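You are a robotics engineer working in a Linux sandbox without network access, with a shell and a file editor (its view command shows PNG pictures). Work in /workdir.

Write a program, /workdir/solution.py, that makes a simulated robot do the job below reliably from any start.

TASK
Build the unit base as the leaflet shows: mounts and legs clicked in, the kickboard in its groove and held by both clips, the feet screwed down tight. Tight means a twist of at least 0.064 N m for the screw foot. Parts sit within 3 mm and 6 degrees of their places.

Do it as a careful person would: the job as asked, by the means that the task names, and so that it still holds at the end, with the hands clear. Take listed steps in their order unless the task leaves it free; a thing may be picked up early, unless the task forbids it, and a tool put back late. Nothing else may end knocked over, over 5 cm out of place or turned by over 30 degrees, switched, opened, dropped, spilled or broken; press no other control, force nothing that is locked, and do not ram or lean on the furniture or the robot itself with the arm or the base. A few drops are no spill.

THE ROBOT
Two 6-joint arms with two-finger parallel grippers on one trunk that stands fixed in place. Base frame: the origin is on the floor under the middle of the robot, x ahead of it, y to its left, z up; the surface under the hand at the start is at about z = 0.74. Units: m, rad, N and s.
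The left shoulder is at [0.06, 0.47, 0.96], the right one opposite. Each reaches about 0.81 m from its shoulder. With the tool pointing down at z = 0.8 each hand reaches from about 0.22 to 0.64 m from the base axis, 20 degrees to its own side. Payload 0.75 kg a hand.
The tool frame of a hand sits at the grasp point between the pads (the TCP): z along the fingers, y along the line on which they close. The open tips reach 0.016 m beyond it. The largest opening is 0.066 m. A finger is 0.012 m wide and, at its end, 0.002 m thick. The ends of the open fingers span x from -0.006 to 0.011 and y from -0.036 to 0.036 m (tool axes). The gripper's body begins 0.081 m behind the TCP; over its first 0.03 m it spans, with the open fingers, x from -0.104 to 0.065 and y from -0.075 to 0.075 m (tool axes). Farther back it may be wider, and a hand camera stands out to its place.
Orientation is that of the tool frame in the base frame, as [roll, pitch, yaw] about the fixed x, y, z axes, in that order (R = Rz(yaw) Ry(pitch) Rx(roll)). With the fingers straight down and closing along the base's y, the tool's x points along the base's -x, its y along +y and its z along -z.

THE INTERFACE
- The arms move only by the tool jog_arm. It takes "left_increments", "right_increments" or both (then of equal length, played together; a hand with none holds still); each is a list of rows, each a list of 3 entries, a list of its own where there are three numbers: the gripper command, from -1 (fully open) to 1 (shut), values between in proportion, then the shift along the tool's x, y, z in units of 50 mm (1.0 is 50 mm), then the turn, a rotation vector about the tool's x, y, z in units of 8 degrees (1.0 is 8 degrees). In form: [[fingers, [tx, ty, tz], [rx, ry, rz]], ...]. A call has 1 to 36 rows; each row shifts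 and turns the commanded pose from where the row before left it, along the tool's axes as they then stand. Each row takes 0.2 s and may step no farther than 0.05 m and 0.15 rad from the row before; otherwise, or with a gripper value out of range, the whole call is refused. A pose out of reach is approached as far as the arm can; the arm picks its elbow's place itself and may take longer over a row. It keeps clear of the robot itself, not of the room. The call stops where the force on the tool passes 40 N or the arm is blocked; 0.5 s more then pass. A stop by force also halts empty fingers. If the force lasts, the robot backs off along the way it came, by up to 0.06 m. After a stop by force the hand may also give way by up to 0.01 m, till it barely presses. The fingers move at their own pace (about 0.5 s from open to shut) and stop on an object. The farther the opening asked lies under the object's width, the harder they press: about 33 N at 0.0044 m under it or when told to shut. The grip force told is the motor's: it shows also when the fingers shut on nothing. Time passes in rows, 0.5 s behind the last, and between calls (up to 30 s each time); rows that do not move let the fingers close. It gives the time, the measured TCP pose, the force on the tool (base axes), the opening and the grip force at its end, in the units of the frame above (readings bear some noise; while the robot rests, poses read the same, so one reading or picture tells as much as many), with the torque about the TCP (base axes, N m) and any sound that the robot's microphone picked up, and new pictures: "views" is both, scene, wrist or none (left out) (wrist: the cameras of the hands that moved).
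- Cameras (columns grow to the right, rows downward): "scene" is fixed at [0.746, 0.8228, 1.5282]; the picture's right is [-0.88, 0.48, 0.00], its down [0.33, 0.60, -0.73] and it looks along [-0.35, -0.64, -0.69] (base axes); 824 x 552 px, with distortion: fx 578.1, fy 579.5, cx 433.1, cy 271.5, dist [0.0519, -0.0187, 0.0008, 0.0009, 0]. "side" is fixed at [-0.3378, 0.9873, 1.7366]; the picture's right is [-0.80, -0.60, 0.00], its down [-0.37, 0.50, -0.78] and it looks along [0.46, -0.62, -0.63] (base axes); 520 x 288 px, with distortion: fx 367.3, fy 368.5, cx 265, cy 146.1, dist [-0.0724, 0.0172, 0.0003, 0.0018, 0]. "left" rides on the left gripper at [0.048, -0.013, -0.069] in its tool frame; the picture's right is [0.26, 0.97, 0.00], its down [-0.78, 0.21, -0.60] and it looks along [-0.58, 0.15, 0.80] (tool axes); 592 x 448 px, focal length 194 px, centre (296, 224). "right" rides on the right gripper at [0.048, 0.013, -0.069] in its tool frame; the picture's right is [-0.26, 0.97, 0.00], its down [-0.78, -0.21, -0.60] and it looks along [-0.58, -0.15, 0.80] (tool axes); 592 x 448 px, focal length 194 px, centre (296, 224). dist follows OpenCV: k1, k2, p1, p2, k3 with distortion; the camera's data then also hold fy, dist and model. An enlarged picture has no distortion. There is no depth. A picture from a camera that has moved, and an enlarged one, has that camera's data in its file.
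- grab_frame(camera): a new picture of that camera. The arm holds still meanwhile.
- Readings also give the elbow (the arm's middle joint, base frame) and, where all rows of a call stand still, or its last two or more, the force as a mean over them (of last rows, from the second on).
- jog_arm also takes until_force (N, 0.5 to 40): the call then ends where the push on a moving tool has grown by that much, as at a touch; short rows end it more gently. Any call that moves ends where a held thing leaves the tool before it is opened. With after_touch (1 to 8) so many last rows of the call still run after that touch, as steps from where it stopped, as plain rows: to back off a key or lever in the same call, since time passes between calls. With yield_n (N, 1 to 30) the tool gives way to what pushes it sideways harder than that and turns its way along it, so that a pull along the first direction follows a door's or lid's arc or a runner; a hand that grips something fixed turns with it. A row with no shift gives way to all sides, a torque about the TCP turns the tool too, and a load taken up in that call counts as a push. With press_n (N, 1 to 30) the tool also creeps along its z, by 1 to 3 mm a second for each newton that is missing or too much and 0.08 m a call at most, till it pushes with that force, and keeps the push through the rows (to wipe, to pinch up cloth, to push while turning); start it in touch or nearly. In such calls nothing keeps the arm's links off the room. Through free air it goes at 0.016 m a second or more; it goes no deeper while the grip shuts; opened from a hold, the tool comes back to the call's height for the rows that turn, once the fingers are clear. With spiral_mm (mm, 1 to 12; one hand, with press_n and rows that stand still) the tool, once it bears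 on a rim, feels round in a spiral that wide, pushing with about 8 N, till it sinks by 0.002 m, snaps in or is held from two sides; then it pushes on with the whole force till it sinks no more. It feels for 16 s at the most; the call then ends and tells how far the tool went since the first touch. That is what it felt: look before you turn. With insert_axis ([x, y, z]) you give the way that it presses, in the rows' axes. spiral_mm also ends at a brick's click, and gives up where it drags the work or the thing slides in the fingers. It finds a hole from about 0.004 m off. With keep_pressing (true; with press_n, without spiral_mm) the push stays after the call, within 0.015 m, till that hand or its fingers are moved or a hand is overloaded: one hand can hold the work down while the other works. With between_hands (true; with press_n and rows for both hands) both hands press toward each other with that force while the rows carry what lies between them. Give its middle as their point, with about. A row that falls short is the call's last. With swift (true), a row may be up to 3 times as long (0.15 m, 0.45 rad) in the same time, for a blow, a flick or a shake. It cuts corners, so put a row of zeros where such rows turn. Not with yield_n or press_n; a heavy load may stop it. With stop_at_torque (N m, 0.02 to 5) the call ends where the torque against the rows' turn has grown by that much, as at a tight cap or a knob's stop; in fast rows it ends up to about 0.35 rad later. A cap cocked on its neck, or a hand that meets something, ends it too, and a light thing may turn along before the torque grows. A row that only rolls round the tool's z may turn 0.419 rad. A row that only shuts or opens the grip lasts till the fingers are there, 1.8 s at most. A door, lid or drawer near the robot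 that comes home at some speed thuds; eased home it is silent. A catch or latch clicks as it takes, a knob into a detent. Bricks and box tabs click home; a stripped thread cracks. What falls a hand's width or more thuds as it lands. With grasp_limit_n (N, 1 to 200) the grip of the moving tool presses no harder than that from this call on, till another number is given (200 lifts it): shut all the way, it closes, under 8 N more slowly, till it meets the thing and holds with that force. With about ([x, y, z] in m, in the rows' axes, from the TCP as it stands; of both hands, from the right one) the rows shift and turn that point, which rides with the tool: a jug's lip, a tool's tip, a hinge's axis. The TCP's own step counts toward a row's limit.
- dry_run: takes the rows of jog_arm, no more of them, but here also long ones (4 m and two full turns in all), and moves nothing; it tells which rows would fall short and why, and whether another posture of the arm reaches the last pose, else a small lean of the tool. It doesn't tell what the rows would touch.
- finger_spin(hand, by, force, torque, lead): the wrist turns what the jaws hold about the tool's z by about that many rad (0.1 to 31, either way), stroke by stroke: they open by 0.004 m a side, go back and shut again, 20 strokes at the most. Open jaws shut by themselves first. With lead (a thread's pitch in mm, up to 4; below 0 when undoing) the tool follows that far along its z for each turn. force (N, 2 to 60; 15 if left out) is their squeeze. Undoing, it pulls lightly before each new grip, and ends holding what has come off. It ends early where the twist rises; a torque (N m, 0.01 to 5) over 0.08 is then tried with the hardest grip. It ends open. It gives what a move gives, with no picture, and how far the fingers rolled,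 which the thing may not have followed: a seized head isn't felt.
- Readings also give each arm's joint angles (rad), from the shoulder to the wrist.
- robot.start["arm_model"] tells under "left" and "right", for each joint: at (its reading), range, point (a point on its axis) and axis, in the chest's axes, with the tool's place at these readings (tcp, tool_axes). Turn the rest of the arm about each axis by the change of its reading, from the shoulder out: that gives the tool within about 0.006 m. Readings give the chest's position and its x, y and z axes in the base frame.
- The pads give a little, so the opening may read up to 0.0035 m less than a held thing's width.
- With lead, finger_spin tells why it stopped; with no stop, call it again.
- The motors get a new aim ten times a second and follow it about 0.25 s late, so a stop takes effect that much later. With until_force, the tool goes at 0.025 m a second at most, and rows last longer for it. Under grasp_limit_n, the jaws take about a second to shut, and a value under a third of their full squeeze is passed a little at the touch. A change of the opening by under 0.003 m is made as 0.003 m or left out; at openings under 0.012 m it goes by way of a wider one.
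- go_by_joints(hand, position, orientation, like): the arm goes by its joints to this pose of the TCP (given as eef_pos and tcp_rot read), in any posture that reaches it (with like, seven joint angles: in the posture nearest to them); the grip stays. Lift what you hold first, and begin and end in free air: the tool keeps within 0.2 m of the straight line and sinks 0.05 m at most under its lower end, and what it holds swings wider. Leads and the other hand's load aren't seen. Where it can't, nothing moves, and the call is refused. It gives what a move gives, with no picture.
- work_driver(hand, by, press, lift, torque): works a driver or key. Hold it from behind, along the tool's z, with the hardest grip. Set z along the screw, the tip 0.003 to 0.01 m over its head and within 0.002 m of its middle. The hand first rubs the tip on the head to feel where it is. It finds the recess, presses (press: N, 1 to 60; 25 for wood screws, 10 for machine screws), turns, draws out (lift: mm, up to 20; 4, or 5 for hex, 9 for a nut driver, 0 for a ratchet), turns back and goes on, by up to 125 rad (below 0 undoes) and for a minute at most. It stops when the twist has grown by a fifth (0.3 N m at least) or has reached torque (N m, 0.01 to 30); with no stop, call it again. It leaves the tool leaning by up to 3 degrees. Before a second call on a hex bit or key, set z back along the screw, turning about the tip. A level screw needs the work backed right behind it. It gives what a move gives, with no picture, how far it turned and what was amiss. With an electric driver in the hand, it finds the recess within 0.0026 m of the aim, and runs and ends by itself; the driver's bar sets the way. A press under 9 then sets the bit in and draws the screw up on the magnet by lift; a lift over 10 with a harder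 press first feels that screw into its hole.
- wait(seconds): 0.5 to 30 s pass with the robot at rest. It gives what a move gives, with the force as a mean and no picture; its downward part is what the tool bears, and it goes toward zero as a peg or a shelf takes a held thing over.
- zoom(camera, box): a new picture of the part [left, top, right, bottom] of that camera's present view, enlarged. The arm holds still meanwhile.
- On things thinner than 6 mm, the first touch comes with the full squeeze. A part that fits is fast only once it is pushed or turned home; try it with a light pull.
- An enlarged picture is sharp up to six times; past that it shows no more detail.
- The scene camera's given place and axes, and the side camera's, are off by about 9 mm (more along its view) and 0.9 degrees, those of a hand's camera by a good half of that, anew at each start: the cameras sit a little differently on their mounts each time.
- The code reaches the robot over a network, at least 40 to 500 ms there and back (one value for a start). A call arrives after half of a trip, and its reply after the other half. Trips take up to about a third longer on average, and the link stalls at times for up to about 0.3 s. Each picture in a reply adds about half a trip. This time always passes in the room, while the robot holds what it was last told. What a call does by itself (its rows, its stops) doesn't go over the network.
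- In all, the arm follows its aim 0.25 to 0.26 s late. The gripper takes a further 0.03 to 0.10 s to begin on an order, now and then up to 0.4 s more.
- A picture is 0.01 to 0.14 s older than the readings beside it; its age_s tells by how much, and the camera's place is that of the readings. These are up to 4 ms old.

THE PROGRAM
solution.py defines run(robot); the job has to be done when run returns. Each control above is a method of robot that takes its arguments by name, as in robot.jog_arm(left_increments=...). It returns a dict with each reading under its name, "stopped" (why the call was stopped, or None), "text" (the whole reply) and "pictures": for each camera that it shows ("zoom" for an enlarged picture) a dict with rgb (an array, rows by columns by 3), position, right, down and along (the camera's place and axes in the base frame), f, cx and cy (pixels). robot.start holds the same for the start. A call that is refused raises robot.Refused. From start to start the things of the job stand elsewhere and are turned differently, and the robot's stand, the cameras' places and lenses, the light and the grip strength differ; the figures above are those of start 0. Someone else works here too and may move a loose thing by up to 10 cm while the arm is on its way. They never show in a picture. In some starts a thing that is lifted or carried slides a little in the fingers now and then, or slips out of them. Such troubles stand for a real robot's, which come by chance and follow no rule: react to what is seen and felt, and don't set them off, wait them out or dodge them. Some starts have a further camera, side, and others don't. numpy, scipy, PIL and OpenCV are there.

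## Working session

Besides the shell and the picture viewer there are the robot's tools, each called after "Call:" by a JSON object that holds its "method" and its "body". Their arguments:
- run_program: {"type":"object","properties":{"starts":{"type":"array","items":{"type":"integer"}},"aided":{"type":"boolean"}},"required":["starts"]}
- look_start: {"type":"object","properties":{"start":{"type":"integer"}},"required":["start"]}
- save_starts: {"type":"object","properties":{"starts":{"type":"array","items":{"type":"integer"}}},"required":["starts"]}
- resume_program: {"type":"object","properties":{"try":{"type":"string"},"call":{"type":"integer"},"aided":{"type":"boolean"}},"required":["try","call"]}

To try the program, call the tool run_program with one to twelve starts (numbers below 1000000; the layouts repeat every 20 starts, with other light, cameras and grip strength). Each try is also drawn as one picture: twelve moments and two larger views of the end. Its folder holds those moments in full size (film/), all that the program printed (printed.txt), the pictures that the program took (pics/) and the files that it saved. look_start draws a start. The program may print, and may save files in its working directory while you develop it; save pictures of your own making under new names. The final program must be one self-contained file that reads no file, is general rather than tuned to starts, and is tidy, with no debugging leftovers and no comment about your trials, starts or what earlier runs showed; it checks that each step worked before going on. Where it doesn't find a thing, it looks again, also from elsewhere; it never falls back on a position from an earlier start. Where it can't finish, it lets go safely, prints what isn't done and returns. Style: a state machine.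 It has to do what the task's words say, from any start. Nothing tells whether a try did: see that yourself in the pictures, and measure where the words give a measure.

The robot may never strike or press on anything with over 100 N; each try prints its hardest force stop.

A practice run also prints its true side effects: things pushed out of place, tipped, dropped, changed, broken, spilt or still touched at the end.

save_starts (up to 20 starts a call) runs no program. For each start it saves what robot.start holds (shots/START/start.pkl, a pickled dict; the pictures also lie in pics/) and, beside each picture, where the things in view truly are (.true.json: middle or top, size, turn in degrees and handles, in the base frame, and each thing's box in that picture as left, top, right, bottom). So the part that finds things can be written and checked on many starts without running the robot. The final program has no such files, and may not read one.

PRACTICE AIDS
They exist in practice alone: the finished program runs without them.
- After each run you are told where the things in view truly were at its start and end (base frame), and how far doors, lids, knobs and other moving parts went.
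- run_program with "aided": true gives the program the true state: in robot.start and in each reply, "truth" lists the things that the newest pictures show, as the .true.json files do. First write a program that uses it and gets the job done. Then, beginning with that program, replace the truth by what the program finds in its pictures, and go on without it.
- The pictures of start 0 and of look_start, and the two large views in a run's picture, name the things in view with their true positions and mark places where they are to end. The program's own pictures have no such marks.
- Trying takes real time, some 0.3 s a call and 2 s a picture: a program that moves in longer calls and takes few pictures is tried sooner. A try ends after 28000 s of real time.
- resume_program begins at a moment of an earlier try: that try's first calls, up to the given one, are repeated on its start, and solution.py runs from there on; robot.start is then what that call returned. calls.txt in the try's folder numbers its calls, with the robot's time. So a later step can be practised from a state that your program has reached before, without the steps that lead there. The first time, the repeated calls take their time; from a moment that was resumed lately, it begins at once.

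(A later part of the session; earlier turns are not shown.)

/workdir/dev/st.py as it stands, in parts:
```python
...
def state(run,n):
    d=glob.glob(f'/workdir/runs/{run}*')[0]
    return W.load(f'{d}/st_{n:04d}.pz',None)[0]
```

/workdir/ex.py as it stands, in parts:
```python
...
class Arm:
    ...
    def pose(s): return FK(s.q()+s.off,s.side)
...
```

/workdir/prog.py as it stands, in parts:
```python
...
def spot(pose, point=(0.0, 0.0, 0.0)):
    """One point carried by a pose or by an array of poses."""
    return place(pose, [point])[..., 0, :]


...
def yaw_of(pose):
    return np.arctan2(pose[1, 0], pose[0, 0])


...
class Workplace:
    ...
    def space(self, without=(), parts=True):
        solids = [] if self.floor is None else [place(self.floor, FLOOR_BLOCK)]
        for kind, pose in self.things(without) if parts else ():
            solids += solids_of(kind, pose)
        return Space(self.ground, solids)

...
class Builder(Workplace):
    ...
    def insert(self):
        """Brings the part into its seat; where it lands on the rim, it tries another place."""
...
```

```bash
cd /workdir; cat src/f_find.py; cat dev/wrap.py dev/sum.sh dev/lg.sh dev/plan.py dev/st.py dev/far.py
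```

```text
# ---------------------------------------------------------------------------- finding things

VOXEL = 2 * CELL
LEVELS = TABLE + VOXEL * (np.arange(36) + 0.5)
COLOURS = ('black', 'grey', 'orange', 'green', 'pale')
AT_REST = (0.01, 0.01, 0.004, 0.004, 0.004, 0.3)


def carve(views, floor):
    """How surely each voxel over the table is filled with each colour, or is bare."""
    votes = np.zeros((len(LEVELS), *GRID[::2, ::2].shape[:2], len(COLOURS) + 1), np.float32)
    for view in views:
        board = view.likeness('white') * view.cover([place(floor, FLOOR_BLOCK)])
        image = np.dstack([view.likeness(colour) * (1 - board) for colour in COLOURS]
                          + [view.likeness('wood') + board]) * (1 - view.hidden[..., None])
        for level, height in enumerate(LEVELS):
            points = level_points(height)
            distance = norm(points - spot(view.camera), axis=-1)
            weight = view.shows(points, view.hidden) * np.minimum(0.3 / distance, 1) ** 4
            votes[level] += sample(image, view.pixels(points)) * weight[..., None]
    bare, other = votes[..., -1], votes[..., :4].sum(-1)
    filled = {colour: votes[..., k] / (0.7 * votes[..., k] + 0.3 * np.maximum(other, votes[..., 4])
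                                       + 2 * bare + 0.15) for k, colour in enumerate(COLOURS)}
    return filled | {'bare': bare / (votes.sum(-1) + 0.02)}


def fine(cells):
    """A map of voxel columns on the finer grid."""
    return cells.repeat(2, 0).repeat(2, 1)


def find_table(filled):
    """The grid cells of the table top, as far as it was seen."""
    wood = cv2.morphologyEx(np.uint8(filled['bare'][0] > 0.6), cv2.MORPH_OPEN, np.ones((9, 9)))
    return footprint(GRID[fine(wood) > 0])


def find_leaflet(filled, table):
    """Heights over the large pale thing on the table: a tent that rises from its near edge."""
    pale = (filled['pale'][0] > 0.4) & ndimage.binary_erosion(table[::2, ::2], iterations=4)
    base = fine(cv2.morphologyEx(np.uint8(pale), cv2.MORPH_OPEN, np.ones((13, 13)))) > 0
    if not base.any():
        return np.zeros(GRID_SHAPE)
    depth = CELL * np.cumsum(grown(np.uint8(footprint(GRID[base])), 4), 0, dtype=float)
    return np.minimum(TABLE + 2 * depth, 0.94)


def find_holders(views, allowed):
    """The wooden blocks that hold mounts and feet; they are a little lighter than the table."""
    total, count = 0.0, 1e-3
    for view in views:
        bright = shades(view)[..., 2] - view.arm.wood[2]
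        seen, shown = seen_from_above(view, np.dstack([bright, view.likeness('wood')]), 0.7565)
        distance = norm(level_points(TABLE) - spot(view.camera), axis=-1)
        weight = shown * (seen[..., 1] > 0.8) * (distance < 0.45)
        total, count = total + weight * seen[..., 0], count + weight
    wood = np.float32(count > 1.5)
    cells = VOXEL * (np.stack(np.indices((57, 57)), -1) - 28)
    yaws, scores = np.radians(np.arange(0, 90, 5)), []
    for yaw in yaws:
        local, sides = cells @ rz(yaw)[:2, :2], []
        for along, out in ((X, Y), (X, -Y), (Y, X), (Y, -X)):
            means = []
            for middle in (0.066, 0.086):
                strip = np.float32((abs(local @ along[:2]) < 0.07)
                                   & (abs(local @ out[:2] - middle) < 0.008))
                means.append(cv2.filter2D(np.float32(total / count * wood), -1, strip)
                             / (cv2.filter2D(wood, -1, strip) + 8))
            sides.append(np.tanh((means[0] - means[1]) / 0.3))
        scores.append((np.mean(sides, 0) + np.min(sides, 0)) / 2)
    best = np.max(scores, 0) * (cv2.blur(wood, (27, 27)) > 0.6) * allowed[::2, ::2]
    peaks = np.argwhere((best > 0.42) & (best == ndimage.maximum_filter(best, 55)))
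    peaks = sorted(peaks, key=lambda peak: best[tuple(peak)])[-2:]
    return [place(at(*GRID[2 * row, 2 * column], TABLE)
                  @ rz(yaws[np.argmax(scores, 0)[row, column]]), HOLDER) for row, column in peaks]


def voxels_of(points):
    """Level, row and column of the voxels that hold some points."""
    cells = np.round((points - [*GRID_LOW, LEVELS[0]]) / VOXEL).astype(int)[..., [2, 0, 1]]
    return np.clip(cells, 0, [len(LEVELS) - 1, GRID_SHAPE[0] // 2 - 1, GRID_SHAPE[1] // 2 - 1])


def probes_of(kind):
    """Points within a part, and points in a shell around it."""
    low, high = kind.corners.min(0) - 0.012, kind.corners.max(0) + 0.012
    points = np.random.default_rng(0).uniform(low, high, (4000, 3))
    planes = [ConvexHull(piece).equations for piece in kind.pieces]
    outside = np.min([(points @ plane[:, :3].T + plane[:, 3]).max(1) for plane in planes], 0)
    return points[outside < 0][:200], points[(outside > 0.004) & (outside < 0.011)][:200]


def proposals(kind, tilt, filled, allowed):
    """(score, pose) for the ways in which a part at some tilt fits the filled voxels."""
    places = GRID[::2, ::2][allowed[::2, ::2] & (filled[2:7].max(0) > 0.4)]
    places = np.concatenate([np.c_[places, np.full(len(places), z)] for z in (0.743, FLOOR_TOP)])
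    turns = 1 if kind.round and tilt % 180 == 0 else 72 if kind is KICKBOARD else 18
    inner, shell = probes_of(kind)
    for yaw in np.arange(turns) * 2 * np.pi / turns:
        pose = kind.resting(tilt, yaw)
        inside, around = (filled[tuple(voxels_of(places[:, None] + place(pose, points)).T)]
                          for points in (inner, shell))
        scores = inside.mean(0) - 0.7 * around.mean(0)
        yield from zip(scores[scores > 0.17], at(*places[scores > 0.17].T) @ pose)


def unlike(kind, poses):
    """The first few poses that differ clearly from each other; a leg also end for end."""
    chosen, axis = [], 2 if kind.round else 1
    for pose in poses[:300]:
        if all(pose[:3, axis] @ other[:3, axis] < 0.85 or abs(pose - other)[2, 3] > 0.01
               for other in chosen):
            chosen += [pose, pose @ kind.flip] if kind is LEG else [pose]
    return chosen[:10 if kind is CLIP else 4]


def masks_for(kind, pose, views, others):
    """For each view, the pixels in which other things hide a part or look like it."""
    solids = [(solid, other.colour == kind.colour or k >= len(other.pieces))
              for other, where in others for k, solid in enumerate(solids_of(other, where))]
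    masks = []
    for view in views:
        eye = spot(view.camera)
        cover = view.cover(solid for solid, alike in solids if alike
                           or norm(solid.mean(0) - eye) < norm(spot(pose, kind.middle) - eye))
        masks.append(view.hidden | grown(cover, 1 + 0.006 * view.f))
    return masks


def fit_part(kind, guess, views, others, spread, above=0.0, axes=np.eye(4)):
    return fit_edges(PartEdges(kind, above), views, guess, spread, (7, 4, 2.5, 1.5),
                     masks_for(kind, guess, views, others), axes)


def fit_resting(kind, guess, views, others, support, spread=AT_REST):
    """Fits a part that rests on something; the fit is void where the part would float."""
    under = support[footprint(place(guess, kind.corners))]
    fit = fit_part(kind, guess, views, others, spread, np.median(under) - 0.002)
    lowest = place(fit.pose, kind.corners)[:, 2].min()
    return fit if TABLE - 0.006 < lowest < under.max() + 0.0065 else Fit(guess)


def merit(kind, fit):
    """Ranks fits. A foot's stem is seldom seen, so a foot is rather taken to stand on it."""
    return fit.matched * fit.share * (1.3 if kind is FOOT and tilt_of(fit.pose) < 1.2 else 1.0)


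def turn_rails(pose, views):
    """The kickboard's pose, turned so that its rails lie on the side where dark is seen."""
    def darkness(pose):
        faces = place(pose, block((-108, -92, 92, 108), [15], (52, 64, 76)))
        return np.median([0] + [sample(view.likeness('black'), view.pixels(faces)[None]).mean()
                                for view in views if view.shows(faces, view.hidden).mean() > 0.4
                                and spot(inv(pose) @ view.camera)[1] > 0.04])
    return max(pose, pose @ rz(np.pi), key=darkness)


def find_parts(views, filled, allowed, support, seated, wanted):
    """The wanted loose parts. The likeliest place is checked against the edges, then the next."""
    ways = [(kind, tilt) for kind in KINDS if kind in wanted for tilt in kind.tilts]
    options = sorted(((score, way, pose) for way in ways
                      for score, pose in proposals(*way, filled[way[0].colour], allowed)),
                     key=lambda option: -option[0])
    middles = np.array([spot(pose, way[0].middle) for _, way, pose in options]).reshape(-1, 3)
    colours = np.array([way[0].colour for _, way, _ in options])
    found, wanted = [], list(wanted)

    def near(kind, pose):
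        local = place(inv(pose), middles)
        beyond = local - np.clip(local, kind.corners.min(0), kind.corners.max(0))
        return norm(beyond, axis=1) < 0.011

    def best_fit(group, least):
        middle = middles[group[:1]]
        close = sorted((view for view in views if view.shows(middle, view.hidden)[0]),
                       key=lambda view: norm(spot(view.camera) - middle))[:6]
        fits = [(way[0], fit_resting(way[0], guess, close, seated + found, support))
                for way in ways if way[0] in wanted
                for guess in unlike(way[0], [options[k][2] for k in group if options[k][1] == way])]
        return max(((kind, fit) for kind, fit in fits if fit.share > least and fit.matched > 60),
                   key=lambda pair: merit(*pair), default=(None, None))

    for least in (0.72, 0.55):
        unexplained = np.ones(len(options), bool)
        for kind, pose in seated + found:
            unexplained &= ~near(kind, pose)
        for _ in range(len(wanted) + 8):
            unexplained &= np.isin(colours, [kind.colour for kind in wanted])
            if not unexplained.any():
                break
            _, (kind, _), pose = options[unexplained.argmax()]
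            group = np.flatnonzero(unexplained & near(kind, pose) & (colours == kind.colour))
            unexplained[group] = False
            kind, fit = best_fit(group, least)
            if fit:
                found.append((kind, turn_rails(fit.pose, views) if kind is KICKBOARD else fit.pose))
                wanted.remove(kind)
                unexplained &= ~near(kind, fit.pose)
    return [Part(kind, pose) for kind, pose in found]
"""Development wrapper: logs, debug pictures, state pickles for resuming."""
import sys,os,json,pickle,time,io,traceback
os.environ['OMP_NUM_THREADS']='1'
sys.path.insert(0,'/workdir')
import importlib.util
import prog
from prog import *
np.set_printoptions(precision=2,suppress=True,linewidth=200)
LOG=None
def log(*a):
    print(*a,file=LOG,flush=True)
class Proxy:
    def __init__(s,r,n=0): s.r=r;s.n=n;s.start=r.start;s.Refused=r.Refused;s.t=r.start.get('time_s',0)
    def __getattr__(s,k):
        if k.startswith('__'): raise AttributeError(k)
        f=getattr(s.r,k)
        def g(**kw):
            try: out=f(**kw)
            except s.Refused as e:
                s.n+=1;log('   REFUSED',k,str(e)[:200]);raise
            s.n+=1;s.t=out.get('time_s',s.t)
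            ex=[l for l in out['text'].splitlines() if l.startswith('heard')]
            if ex or out.get('stopped'): log('   *',s.n,ex,out.get('stopped'))
            return out
        return g
class P(pickle.Pickler):
    def persistent_id(s,o): return 'robot' if isinstance(o,Proxy) else o.name if isinstance(o,Kind) else None
def dump(b,state,px):
    fv=b.first_views;b.first_views=fv[:1]
    for v in fv[:1]+[a.sight for a in b.arms if a.sight]: v.classes=None
    f=io.BytesIO();P(f).dump((b,state.__name__));b.first_views=fv
    import zlib
    open(f'st_{px.n:04d}.pz','wb').write(zlib.compress(f.getvalue(),1))
def load(path,px):
    import zlib
    class U(pickle.Unpickler):
        def persistent_load(s,o): return px if o=='robot' else [k for k in KINDS if k.name==o][0]
    b,name=U(io.BytesIO(zlib.decompress(open(path,'rb').read()))).load()
    for t in b.seats+b.parts+([b.move.part] if b.move else []): t.kind=[k for k in KINDS if k.name==t.kind.name][0]
    for a in b.arms:
        if not hasattr(a,'pose'): a.pose=a._read_pose()
    if b.move and not hasattr(b.move,'landings'): b.move.landings=[]
    if b.move and not hasattr(b.move,'drift'): b.move.drift=0.0
    if b.move and b.move.origin is None: b.move.origin=b.move.part.pose@inv(b.move.held)
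    return b,name
def picture(views,model,pose,masks,guess,name):
    ims=[]
    for v,m in zip(views,masks or [v.hidden for v in views]):
        im=np.ascontiguousarray(255*(v.rgb[:,:,::-1]/255)**.7).astype(np.uint8);cv2.drawContours(im,cv2.findContours(m,1,1)[0],-1,(255,100,0),1)
        for T,c in((guess,(0,0,255)),(pose,(0,255,0))):
            for u in model.outline(v,T,m)[1]:cv2.circle(im,tuple(np.round(u).astype(int)),1,c,-1)
        ims.append(cv2.resize(im,(592,448),interpolation=cv2.INTER_AREA))
    cv2.imwrite(name,np.hstack(ims),[1,80])
def instrument(px,cur):
    fe=prog.fit_edges;k=[0]
    def fit_edges(model,views,guess,spread,reaches,masks=None,axes=np.eye(4)):
        f=fe(model,views,guess,spread,reaches,masks,axes)
        if cur[0] not in('survey','calibrate','make_ready') and not(cur[0]=='find_floor' and reaches[0]>30):
            k[0]+=1;n=getattr(getattr(model,'kind',None),'name','floor');name=f'f{px.n:04d}_{k[0]%100:02d}_{cur[0]}_{n}.jpg'
            pv=at(*model.pivot);d=step_of(inv(guess@pv)@f.pose@pv)
            log('   fit',name[:-4],f.matched,'%.2f'%f.share,'d',(d[:3]*1e3).round(1),np.degrees(d[3:]).round(1))
            picture(views,model,f.pose,masks,guess,name)
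            vs=[dict(rgb=cv2.imencode('.png',v.rgb.astype(np.uint8))[1],q=v.q,width=v.width,f=v.f,centre=v.centre,size=v.size,load=v.load,arm={k:getattr(v.arm,k) for k in('side','offsets','stand','eye','wood','white','shoulder')}) for v in views]
            pickle.dump((n,vs,guess,spread,reaches,masks and [np.packbits(m>0) for m in masks],axes,(getattr(model,'above',0),n!='floor' and model.kind.pieces)),open(name[:-4]+'.pk','wb'))
        return f
    prog.fit_edges=fit_edges
    def wrap(name,text):
        f=getattr(Arm,name)
        def g(s,*a,**kw):
            n=px.n;r=f(s,*a,**kw);log('   '+name,text(s,r,*a,**kw),'calls',px.n-n);return r
        setattr(Arm,name,g)
    wrap('reach',lambda s,r,tool,tolerance,tries=3,point=PAD:f'{s.miss(tool,point)*1e3}')
    wrap('settle',lambda s,r,tool,point,tol:f'{s.miss(tool,point)*1e3} trim {s.trim*1e3}')
    wrap('push',lambda s,r,f:f'{np.array(f)} p {spot(s.tool(),PAD)*1e3} F {s.read("ft_force")}')
    wrap('set_jaws',lambda s,r,o,limit=200:f'{o:.4f} -> {s.read("width")} {s.read("finger_force")}')
    h=Builder.height;lastn=[0]
    def height(s):
        r=h(s);m=s.move
        if lastn[0]==px.n: return r
        lastn[0]=px.n;log('   height %.1f'%(r*1e3),'xy',(spot(inv(m.seat.local if m.seat else m.goal)@inv(s.floor)@m.arm.tool()@m.held)[:2]*1e3).round(1),'F',m.arm.read('ft_force'));return r
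    Builder.height=height
def run(robot):
    global LOG
    LOG=open('log.txt','w');cur=['']
    cfg=json.load(open('/workdir/dev/cfg.json'))
    if robot.start.get('time_s',0)>0:
        px=Proxy(robot,cfg['call']);b,name=load(f"/workdir/runs/{cfg['try']}/st_{cfg['call']:04d}.pz",px);state=getattr(b,cfg.get('state') or name);b.troubles=0
    else:
        px=Proxy(robot);b=Builder(px);state=b.make_ready
    instrument(px,cur);prog.print=lambda *a:log('!!' if not str(a[0]).startswith(' ') else '',*a,*([traceback.format_exc()] if sys.exc_info()[0] not in (None,Trouble) else []))
    if cfg.get('exp'):
        import dev.exp;cur[0]='exp';return getattr(dev.exp,cfg['exp'])(b,px,log)
    t0=time.time();c0=time.process_time();last=-1;n=0
    while state:
        cur[0]=state.__name__;m=b.move;info=''
        if m and cur[0] in('examine','pick','carry'):
            lean=lambda T:np.degrees(np.arccos(np.clip(-T[2,2],-1,1)))
            info='%s %s at %s tilt %d lean %d/%d w %.3f -> %s'%(m.arm.side,m.part.kind.name,(spot(m.part.pose)*1e3).round(0),np.degrees(tilt_of(m.part.pose)),lean(m.part.pose@inv(m.held)),lean(m.goal@inv(m.held)),m.width,('seat' if m.seat else 'station tilt %d'%np.degrees(tilt_of(m.goal)))+str((spot(m.goal)*1e3).round(0)))
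        log(f'[{px.n} t{px.t:.0f} r{time.time()-t0:.0f} c{time.process_time()-c0:.0f}]',cur[0],info)
        if px.n!=last and b.table is not None and cur[0] in('choose','pick','carry','insert','slot_in','recover'): dump(b,state,px);last=px.n
        if cfg.get('until') and eval(cfg['until'],dict(b=b,px=px,name=cur[0],n=n,done=sum(s.done for s in b.seats))): break
        try: state=b.step(state)
        except Exception:
            log(traceback.format_exc());print(traceback.format_exc()[-600:]);break
        if cur[0]=='survey':
            for p in b.parts: log('   part',p.kind.name,(spot(p.pose,p.kind.middle)*1e3).round(0),int(np.degrees(tilt_of(p.pose))))
            log('   missing',[k.name for k in b.missing()])
        if cur[0] in('find_floor','calibrate') and b.floor is not None: log('   floor',(spot(b.floor)*1e3).round(1),np.degrees(yaw_of(b.floor)).round(1))
        n+=1
    s=f'done {sum(s.done for s in b.seats)}/15 troubles {b.troubles} calls {px.n} t {px.t:.0f} real {time.time()-t0:.0f} cpu {time.process_time()-c0:.0f}'
    log(s);print(s)
#!/bin/bash
# summary of a batch: troubles, landings per run
for d in /workdir/runs/$1*; do echo "== $(basename $d) $(tail -1 $d/log.txt | cut -c1-90)"; awk '/^\[/{n=substr($1,2)+0} /^!!|Traceback|Error|REFUSED|missing \[./{print "  ",n,$0}' $d/log.txt | sed 's/  */ /g' | cut -c1-140; done
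#!/bin/bash
# compact log: lg.sh RUN [from-call] [to-call]
f=$(ls -d /workdir/runs/$1*|head -1)/log.txt
awk -v a=${2:-0} -v b=${3:-99999} '/^\[/{n=substr($1,2)+0} n>=a&&n<=b' $f | grep -v "^   part\|set_jaws\|\] choose\|push \[0. 0. 0.\]" | sed 's/trim \[.*\] calls/calls/; s/  */ /g; s/\[ /[/g' | cut -c1-150
import sys; sys.path.insert(0,'/workdir')
from tst import *
EDGE={0:.17,1:.17,2:.215,6:.17,9:.265,10:.27,11:.265,12:.22,13:.22,14:.21,18:.2,19:.215}
def world(s):
    b,vs,_=survey(s)
    for a in b.arms:learn_colours(a,[v for v in vs if v.arm is a and v.seen is not None],b.floor)
    V=vs[-20:];F=carve(V,b.floor)
    b.table=find_table(F);G=np.maximum(bare_ground(),find_leaflet(F,b.table));H=find_holders(vs,b.table)
    b.parts=find_parts(V,F,b.table&(G<0.8),Space(G,H+[place(b.floor,FLOOR_BLOCK)]).heights,[],[s.kind for s in b.seats])
    K=[p.pose for p in b.parts if p.kind is KICKBOARD][0]
    b.ground=Space(G,H+[place(K,KICKBOARD_STAND)]).heights
    return dict(table=b.table,ground=b.ground,floor=b.floor,parts=[(p.kind.name,p.pose) for p in b.parts])
import os
for s in map(int,sys.argv[1:]):
    f=f'dev/w{s}.pkl'
    if not os.path.exists(f): pickle.dump(world(s),open(f,'wb'))
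    d=pickle.load(open(f,'rb'));b=Builder(start(s%20));b.__dict__.update(d);K={k.name:k for k in KINDS}
    b.parts=[Part(K[n],p) for n,p in d['parts']];out=[];t0=time.time()
    for it in range(50):
        open_=[t for t in b.seats if not t.done]
        if not open_:break
        kind=open_[0].kind;parts=[p for p in b.parts if p.kind is kind];st=[p for p in parts if (abs(spot(inv(b.floor)@p.pose)[:2])<FLOOR_HALF).all()]
        if not st and b.seats[0].done+b.seats[1].done+b.seats[2].done+b.seats[3].done:
            sh=plan_drag(b)
            if sh is not None: sh=sh[1];b.floor=at(*sh)@b.floor;out.append('SHIFT(%d,%d)'%tuple(sh[:2]*1e3));continue
        try:
            m=plan_move(b,st or parts,[t for t in open_ if t.kind is kind]);m=plan_move(b,[m.part],[t for t in open_ if t.kind is kind])
        except Trouble: out.append('STUCK '+kind.name+str([(spot(p.pose,kind.middle)[:2]*1e3).round() for p in parts]));break
        lean=lambda T:np.degrees(np.arccos(np.clip(-T[2,2],-1,1)))+.5
        out.append('%s%s%d/%d%s'%(kind.name[0].upper(),m.arm.side[0],lean(m.part.pose@inv(m.held)),lean(b.floor@m.goal@inv(m.held)),'' if m.seat else '>'+'%d'%(np.degrees(tilt_of(m.goal))+.5)+'t'*bool(place(m.goal,kind.corners)[:,2].min()<-.01)))
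        if m.seat:
            m.seat.filled=m.seat.done=True;b.parts.remove(m.part)
            if kind is FOOT: out[-1]+='r%d'%(1e3*min(norm((spot(b.seat_pose(m.seat))-a.shoulder)[:2]) for a in b.arms))
        else: m.part.pose=b.floor@m.goal
    print(s,'%.0fs'%(time.time()-t0),' '.join(out))
import sys; sys.path.insert(0,'/workdir')
from tst import *
import dev.wrap as W,glob
def state(run,n):
    d=glob.glob(f'/workdir/runs/{run}*')[0]
    return W.load(f'{d}/st_{n:04d}.pz',None)[0]
import sys; sys.path.insert(0,'/workdir')
from tst import *
d=pickle.load(open('dev/w111.pkl','rb'));b=Builder(start(11));b.__dict__.update(d);K={k.name:k for k in KINDS}
b.parts=[Part(K[n],p) for n,p in d['parts']]
for p in b.parts: print(p.kind.name,(spot(p.pose,p.kind.middle)*1e3).round(0),p.pose[:3,2].round(2))
leg=max((p for p in b.parts if p.kind is LEG),key=lambda p:p.pose[0,3]);arm=b.arms[1];S=b.space(without=b.parts)
rows=lattice((0.010,0.042,0.069),np.radians([0,15,-15,25,-25,35,-35]),np.radians(np.arange(0,360,5)),np.radians(np.arange(-180,181,5)),(0.006,0.010,0.012),(0.006,0.010,0.014,0.03))
h,k,t,l,dep,room=rows.T
w=np.where(h==0.042,0.036,0.032)
P=leg.pose@at(z=h);c=spot(P);P0=P.copy();P0[:,:3,3]=0
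T=at(*c.T)@rz(k)@P0@rz(t)@ry(np.pi-l)@at(-0.003,0,-dep)
need=w/np.cos(k)+0.014*abs(np.tan(k))
ok=(T[:,2,2]<-0.3)&(need+room<0.067)&((k==0)|(room>0.007))
q=arm.joints_for(T);st=arm.strain(q)+arm.strain(arm.joints_for(LIFT@T));ok&=np.isfinite(st)
res=[]
for i in np.flatnonzero(ok):
    cr=S.crowding(arm,q[i],need[i]+room[i])
    if np.isfinite(cr): res.append((st[i]+cr,h[i],np.degrees(k[i]),np.degrees(np.arcsin(T[i,2,1])),np.degrees(np.arccos(-T[i,2,2])),dep[i]*1e3,room[i]*1e3,q[i,2],q[i,4],1e3*(place(T[i],finger_points(need[i]+room[i]))[:,2].min()-TABLE)))
res=np.array(sorted(res));print(len(res),'cost h skew sway lean depth room q2 q4 tipgap')
for kk in (0,15,25,35):
    r=res[abs(abs(res[:,2])-kk)<1] if len(res) else [];print(kk,len(r));print(r[:5])
```

```bash
cd /workdir; for d in runs/033*; do echo $d; grep -A1 "stroke" $d/log.txt | grep stroke | awk '{ $1=""; print }' | sed 's/  */ /g' | grep -v "\[ *[-0-9.]* *\]$" | cut -c1-150; done
```

```text
runs/033_start123
 3.5 0.21 [0.06 0.08 0.08 0.1 0.11 0.08 0.06 0.09]
 0.4 0.21 [ 0.08 0.13 0.03 0.13 0.09 0.07 0.07 0.04 0.07 0.04 0.03 0.05 0.08 0.09 -0. 0.09 0.04 0.03 0.07 0.15 0.19 0.15 0.55]
 4.0 0.2 [0.07 0.07]
 0.9 0.2 [0.1 0.11 0.1 0.06 0.13 0.09 0.07 0.06 0.06 0.1 0.06 0.08 0.07 0.09 0.08 0.12 0.1 0.06 0.02 0.08 0.08 0.13 0.16 0.35]
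 3.7 0.2 [0.11 0.11 0.1 0.1 0.1 ]
 0.5 0.2 [0.09 0.12 0.1 0.05 0.13 0.16 0.12 0.12 0.14 0.1 0.13 0.1 0.13 0.11 0.1 0.11 0.05 0.12 0.09 0.11 0.09 0.12 0.13 0.36]
 3.7 0.2 [0.09 0.09 0.1 0.1 0.12]
 0.5 0.19 [0.02 0.15 0.09 0.1 0.11 0.09 0.06 0.1 0.07 0.05 0.09 0.09 0.08 0.13 0.07 0.07 0.12 0.08 0.09 0.17 0.19 0.4 ]
runs/033_start124
 3.6 0.21 [0.11 0.13 0.14 0.06 0.15 0.11]
 0.2 0.21 [0.09 0.08 0.08 0.09 0.09 0.12 0.11 0.08 0.12 0.06 0.05 0.07 0.13 0.11 0.09 0.11 0.12 0.11 0.13 0.2 0.22 0.19 0.46]
 3.5 0.19 [0.12 0.08 0.13 0.1 0.11 0.13 0.11 0.15]
 0.0 0.19 [0.12 0.1 0.1 0.2 0.2 0.12 0.14 0.06 0.1 0.09 0.11 0.05 0.08 0.06 0.08 0.14 0.04 0.15 0.13 0.16 0.18 0.3 ]
 3.5 0.22 [0.12 0.13 0.11 0.11 0.13 0.13 0.1 0.11]
 0.1 0.22 [0.13 0.12 0.11 0.05 0.11 0.07 0.07 0.09 0.09 0.11 0.07 0.08 0.08 0.09 0.09 0.1 0.07 0.04 0.09 0.09 0.13 0.19 0.42]
 3.7 0.18 [0.07 0.06 0.1 0.07 0.13 0.09]
 0.2 0.18 [0.06 0.05 0.02 0.08 0.12 0.1 0.06 0.06 0.09 0.05 0.07 0.07 0.11 0.09 0.08 0.08 0.06 0.09 0.1 0.15 0.15 0.19 0.5 ]
runs/033_start125
 3.7 0.22 [0.08 0.11 0.1 0.05 0.1 ]
 0.3 0.22 [0.11 0.14 0.11 0.12 0.09 0.07 0.17 0.12 0.08 0.14 0.13 0.12 0.13 0.13 0.14 0.1 0.13 0.09 0.12 0.1 0.2 0.22 0.45]
 3.2 0.22 [0.13 0.08 0.1 0.12 0.11 0.08 0.08 0.08 0.13 0.07 0.11]
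 -0.1 0.22 [0.12 0.1 0.12 0.12 0.11 0.11 0.06 0.13 0.1 0.1 0.07 0.09 0.15 0.08 0.07 0.13 0.1 0.07 0.12 0.17 0.19 0.38]
 3.4 0.17 [0.14 0.08 0.07 0.14 0.05 0.13 0.04 0.11 0.07]
 0.2 0.17 [0.06 0.1 0.07 0.1 0.1 0.06 0.09 0.07 0.04 0.05 0.06 0.05 0.06 0.05 0.07 0.08 0.14 0.04 0.11 0.16 0.18 0.22]
 3.1 0.16 [0.09 0.1 0.12 0.07 0.11 0.1 0.11 0.08 0.12 0.13 0.1 0.12]
 0.0 0.17 [0.15 0.06 0.1 0.08 0.13 0.09 0.08 0.08 0.06 0.12 0.11 0.12 0.14 0.1 0.05 0.09 0.12 0.09 0.12 0.15 0.18 0.2 ]
runs/033_start128
runs/033_start136
 3.9 0.21 [0.07 0.11 0.13]
 0.6 0.21 [0.05 0.07 0.1 0.1 0.1 0.09 0.12 0.07 0.1 0.08 0.1 0.1 0.14 0.1 0.1 0.1 0.14 0.1 0.09 0.08 0.07 0.11 0.2 0.21 0.24]
 4.0 0.15 [0.08 0.11]
 0.5 0.15 [0.09 0.1 0.11 0.13 0.1 0.11 0.1 0.1 0.08 0.08 0.12 0.06 0.06 0.13 0.07 0.1 0.06 0.06 0.06 0.06 0.1 0.12 0.2 0.3 ]
 3.3 0.2 [0.08 0.13 0.08 0.13 0.15 0.12 0.1 0.12 0.12 0.1 ]
 0.0 0.19 [0.09 0.13 0.17 0.12 0.1 0.09 0.09 0.1 0.12 0.11 0.14 0.07 0.13 0.05 0.07 0.12 0.08 0.14 0.06 0.13 0.1 0.2 0.22 0.34]
 3.0 0.22 [0.14 0.07 0.1 0.11 0.14 0.11 0.1 0.12 0.09 0.12 0.12 0.12 0.09 0.12]
 -0.9 0.21 [0.11 0.12 0.12 0.11 0.1 0.13 0.13 0.07 0.1 0.12 0.09 0.1 0.15 0.08 0.09 0.09 0.1 0.12 0.13 0.17 0.22 0.47]
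runs/033_start137
```

```bash
cd /workdir; dev/sum.sh 033_start137; ls runs/033_start137/st_* | tail -5; cat tst.py | head -50
```

```text
== 033_start137 done 7/15 troubles 8 calls 718 t 1385 real 1284 cpu 118
 98 missing []
 668 !! choose: there is no way to take a leg to its seat
 676 !! choose: there is no way to take a leg to its seat
 683 !! choose: there is no way to take a leg to its seat
 690 !! choose: there is no way to take a leg to its seat
 697 !! choose: there is no way to take a leg to its seat
 704 !! choose: there is no way to take a leg to its seat
 711 !! choose: there is no way to take a leg to its seat
 718 !! choose: there is no way to take a leg to its seat
runs/033_start137/st_0690.pz
runs/033_start137/st_0697.pz
runs/033_start137/st_0704.pz
runs/033_start137/st_0711.pz
runs/033_start137/st_0718.pz
from prog import *
import pickle,time,lay
np.set_printoptions(precision=2,suppress=True,linewidth=170)
class R:pass
def start(s):
    r=R();r.start=pickle.load(open(f'/workdir/shots/{s}/start.pkl','rb'));return r
def draw(v,model,T,im=None,col=(0,255,0),hidden=None):
    if im is None:
        im=np.ascontiguousarray(255*(v.rgb[:,:,::-1]/255)**.8).astype(np.uint8);cv2.drawContours(im,cv2.findContours(v.hidden if hidden is None else hidden,1,1)[0],-1,(255,100,0),1)
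    if model is not None:
        for u in model.outline(v,T,v.hidden if hidden is None else hidden)[1]:cv2.circle(im,tuple(np.round(u).astype(int)),1,col,-1)
    return im
def survey(n):
    import glob
    p=sorted(glob.glob(f'/workdir/runs/*_start{n}/survey.pkl'))[-1][:-11];s=int(p.split('start')[-1]);d=pickle.load(open(p+'/survey.pkl','rb'))
    b=Builder(start(s%20));b.floor=d['floor'];arms={a.side:a for a in b.arms}
    for n,a in arms.items():a.__dict__.update(d['arms'][n])
    vs=[]
    for e in d['views']:
        v=View.__new__(View);v.__dict__.update(e);v.rgb=e['rgb'].astype(np.uint8);v.arm=arms[e['side']];v.size=np.array(v.rgb.shape[1::-1]);v.update();vs.append(v)
    return b,vs,s
KN={'leg mount':MOUNT,'unit leg':LEG,'kickboard':KICKBOARD,'kickboard clip':CLIP,'screw foot':FOOT}
ALL=[0,101,102,106,109,110,111,112,113,114,118,119]
def true_parts(s,floor=None):
    T=lay.truth(s%20);f=[t for t in T if t['name']=='unit floor'][0];out=[]
    F=at(*f['centre'][:2],FLOOR_TOP)@rz(np.radians(f['yaw']));C=np.eye(4) if floor is None else floor@inv(F)
    for t in T:
        k=KN.get(t['name'])
        if k is None: continue
        P=at(*t['centre'])@rz(np.radians(t['yaw']))
        if k is LEG and t['tilt']>45:P=P@ry(-np.pi/2)
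        if k is CLIP:P=P@at(y=0.0073)
        if k is KICKBOARD:P=P@at(y=-0.004)
        out.append((k,C@P@at(*-k.middle),t['tilt']))
    return out
def replay(path):
    n,vs,guess,spread,reaches,masks,axes,above=pickle.load(open(path,'rb'));views=[]
    for e in vs:
        a=Arm.__new__(Arm);a.__dict__.update(e['arm']);v=View.__new__(View);v.__dict__.update(e);v.arm=a;v.rgb=cv2.imdecode(e['rgb'],1);v.update();views.append(v)
    masks=masks and [np.unpackbits(m)[:v.size.prod()].reshape(v.size[::-1]) for m,v in zip(masks,views)]
    above,pieces=above if isinstance(above,tuple) else (above,None)
    k=n!='floor' and [k for k in KINDS if k.name==n][0]
    model=FLOOR_EDGES if n=='floor' else PartEdges(replace(k,pieces=pieces) if pieces and k is not KICKBOARD else k,above)
    return model,views,guess,spread,reaches,masks,axes
```

```bash
cd /workdir; export OMP_NUM_THREADS=1; cat > dev/map.py <<'E'
import sys; sys.path.insert(0,'/workdir')
from dev.st import *
def mapim(b,name='v/a.png',pts=()):
    h=b.space().heights;im=np.clip((h-0.74)/0.12,0,1)**.5*255
    im=cv2.applyColorMap(im.astype(np.uint8),cv2.COLORMAP_VIRIDIS);im[~b.table&(h<0.741)]=0
    for p in pts:
        c=((np.array(p[:2])-GRID_LOW)/CELL).astype(int);cv2.circle(im,(int(c[1]),int(c[0])),3,(0,0,255),-1)
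    im=im[90:400,60:660][::-1,::-1];cv2.imwrite(name,cv2.resize(im,None,fx=1.6,fy=1.6,interpolation=0))
if __name__=='__main__':
    b=state(sys.argv[1],int(sys.argv[2]));mapim(b)
    print('floor',spot(b.floor)*1e3,np.degrees(yaw_of(b.floor)))
    for p in b.parts: print(p.kind.name,(spot(p.pose,p.kind.middle)*1e3).round(0),p.pose[:3,2].round(2))
    print([int(s.filled)+int(s.done) for s in b.seats])
E
python3 dev/map.py 033_start137 718; grep "examine\|drag_floor" runs/033_start137/log.txt | grep "^\[" | cut -c1-150
```

```text
floor [413.65  70.76 758.  ] -93.01592068243833
foot [ 621. -145.  759.] [ 0. -0.  1.]
kickboard [472. 281. 789.] [ 0. -0.  1.]
foot [ 553. -417.  758.] [ 0. -0.  1.]
foot [ 470. -425.  759.] [ 0. -0.  1.]
foot [ 324. -349.  759.] [ 0. -0.  1.]
leg [623. -35. 758.] [-1. -0.  0.]
clip [391. 483. 749.] [-0. -0.  1.]
clip [352. 365. 749.] [-0. -0.  1.]
[2, 2, 2, 2, 2, 2, 2, 0, 0, 0, 0, 0, 0, 0, 0]
[159 t321 r410 c73] examine left mount at [544. 455. 748.] tilt 0 lean 0/0 w 0.041 -> seat[-100.   90.  -10.]
[211 t438 r502 c76] examine left mount at [459. 369. 748.] tilt 0 lean 0/0 w 0.041 -> seat[-100.  -68.  -11.]
[261 t521 r580 c79] examine left mount at [645. 435. 741.] tilt 0 lean 9/10 w 0.041 -> seat[100. -68. -10.]
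[312 t615 r669 c81] examine left mount at [569. 575. 741.] tilt 0 lean 29/29 w 0.041 -> seat[100.  90. -11.]
[362 t710 r749 c85] examine right leg at [ 296. -171.  758.] tilt 89 lean 31/59 w 0.032 -> station tilt 0[  0. -55.  -0.]
[403 t793 r819 c88] examine left leg at [359.  73. 757.] tilt 0 lean 0/0 w 0.032 -> seat[-100.   90.    5.]
[457 t882 r890 c92] examine right leg at [ 388. -119.  758.] tilt 89 lean 31/60 w 0.036 -> station tilt 0[  0. -55.  -0.]
[495 t960 r942 c95] examine right leg at [ 299. -282.  757.] tilt 90 lean 40/50 w 0.032 -> station tilt 0[ 209. -123.  -17.]
[531 t1027 r990 c99] examine right leg at [ 300. -240.  741.] tilt 0 lean 0/0 w 0.032 -> seat[100. -68.   4.]
[583 t1108 r1056 c102] examine right leg at [ 486. -105.  759.] tilt 89 lean 29/59 w 0.032 -> station tilt 0[  0. -55.  -0.]
[620 t1178 r1113 c104] examine left leg at [360.  75. 758.] tilt 0 lean 0/0 w 0.032 -> seat[-100.  -68.    5.]
```

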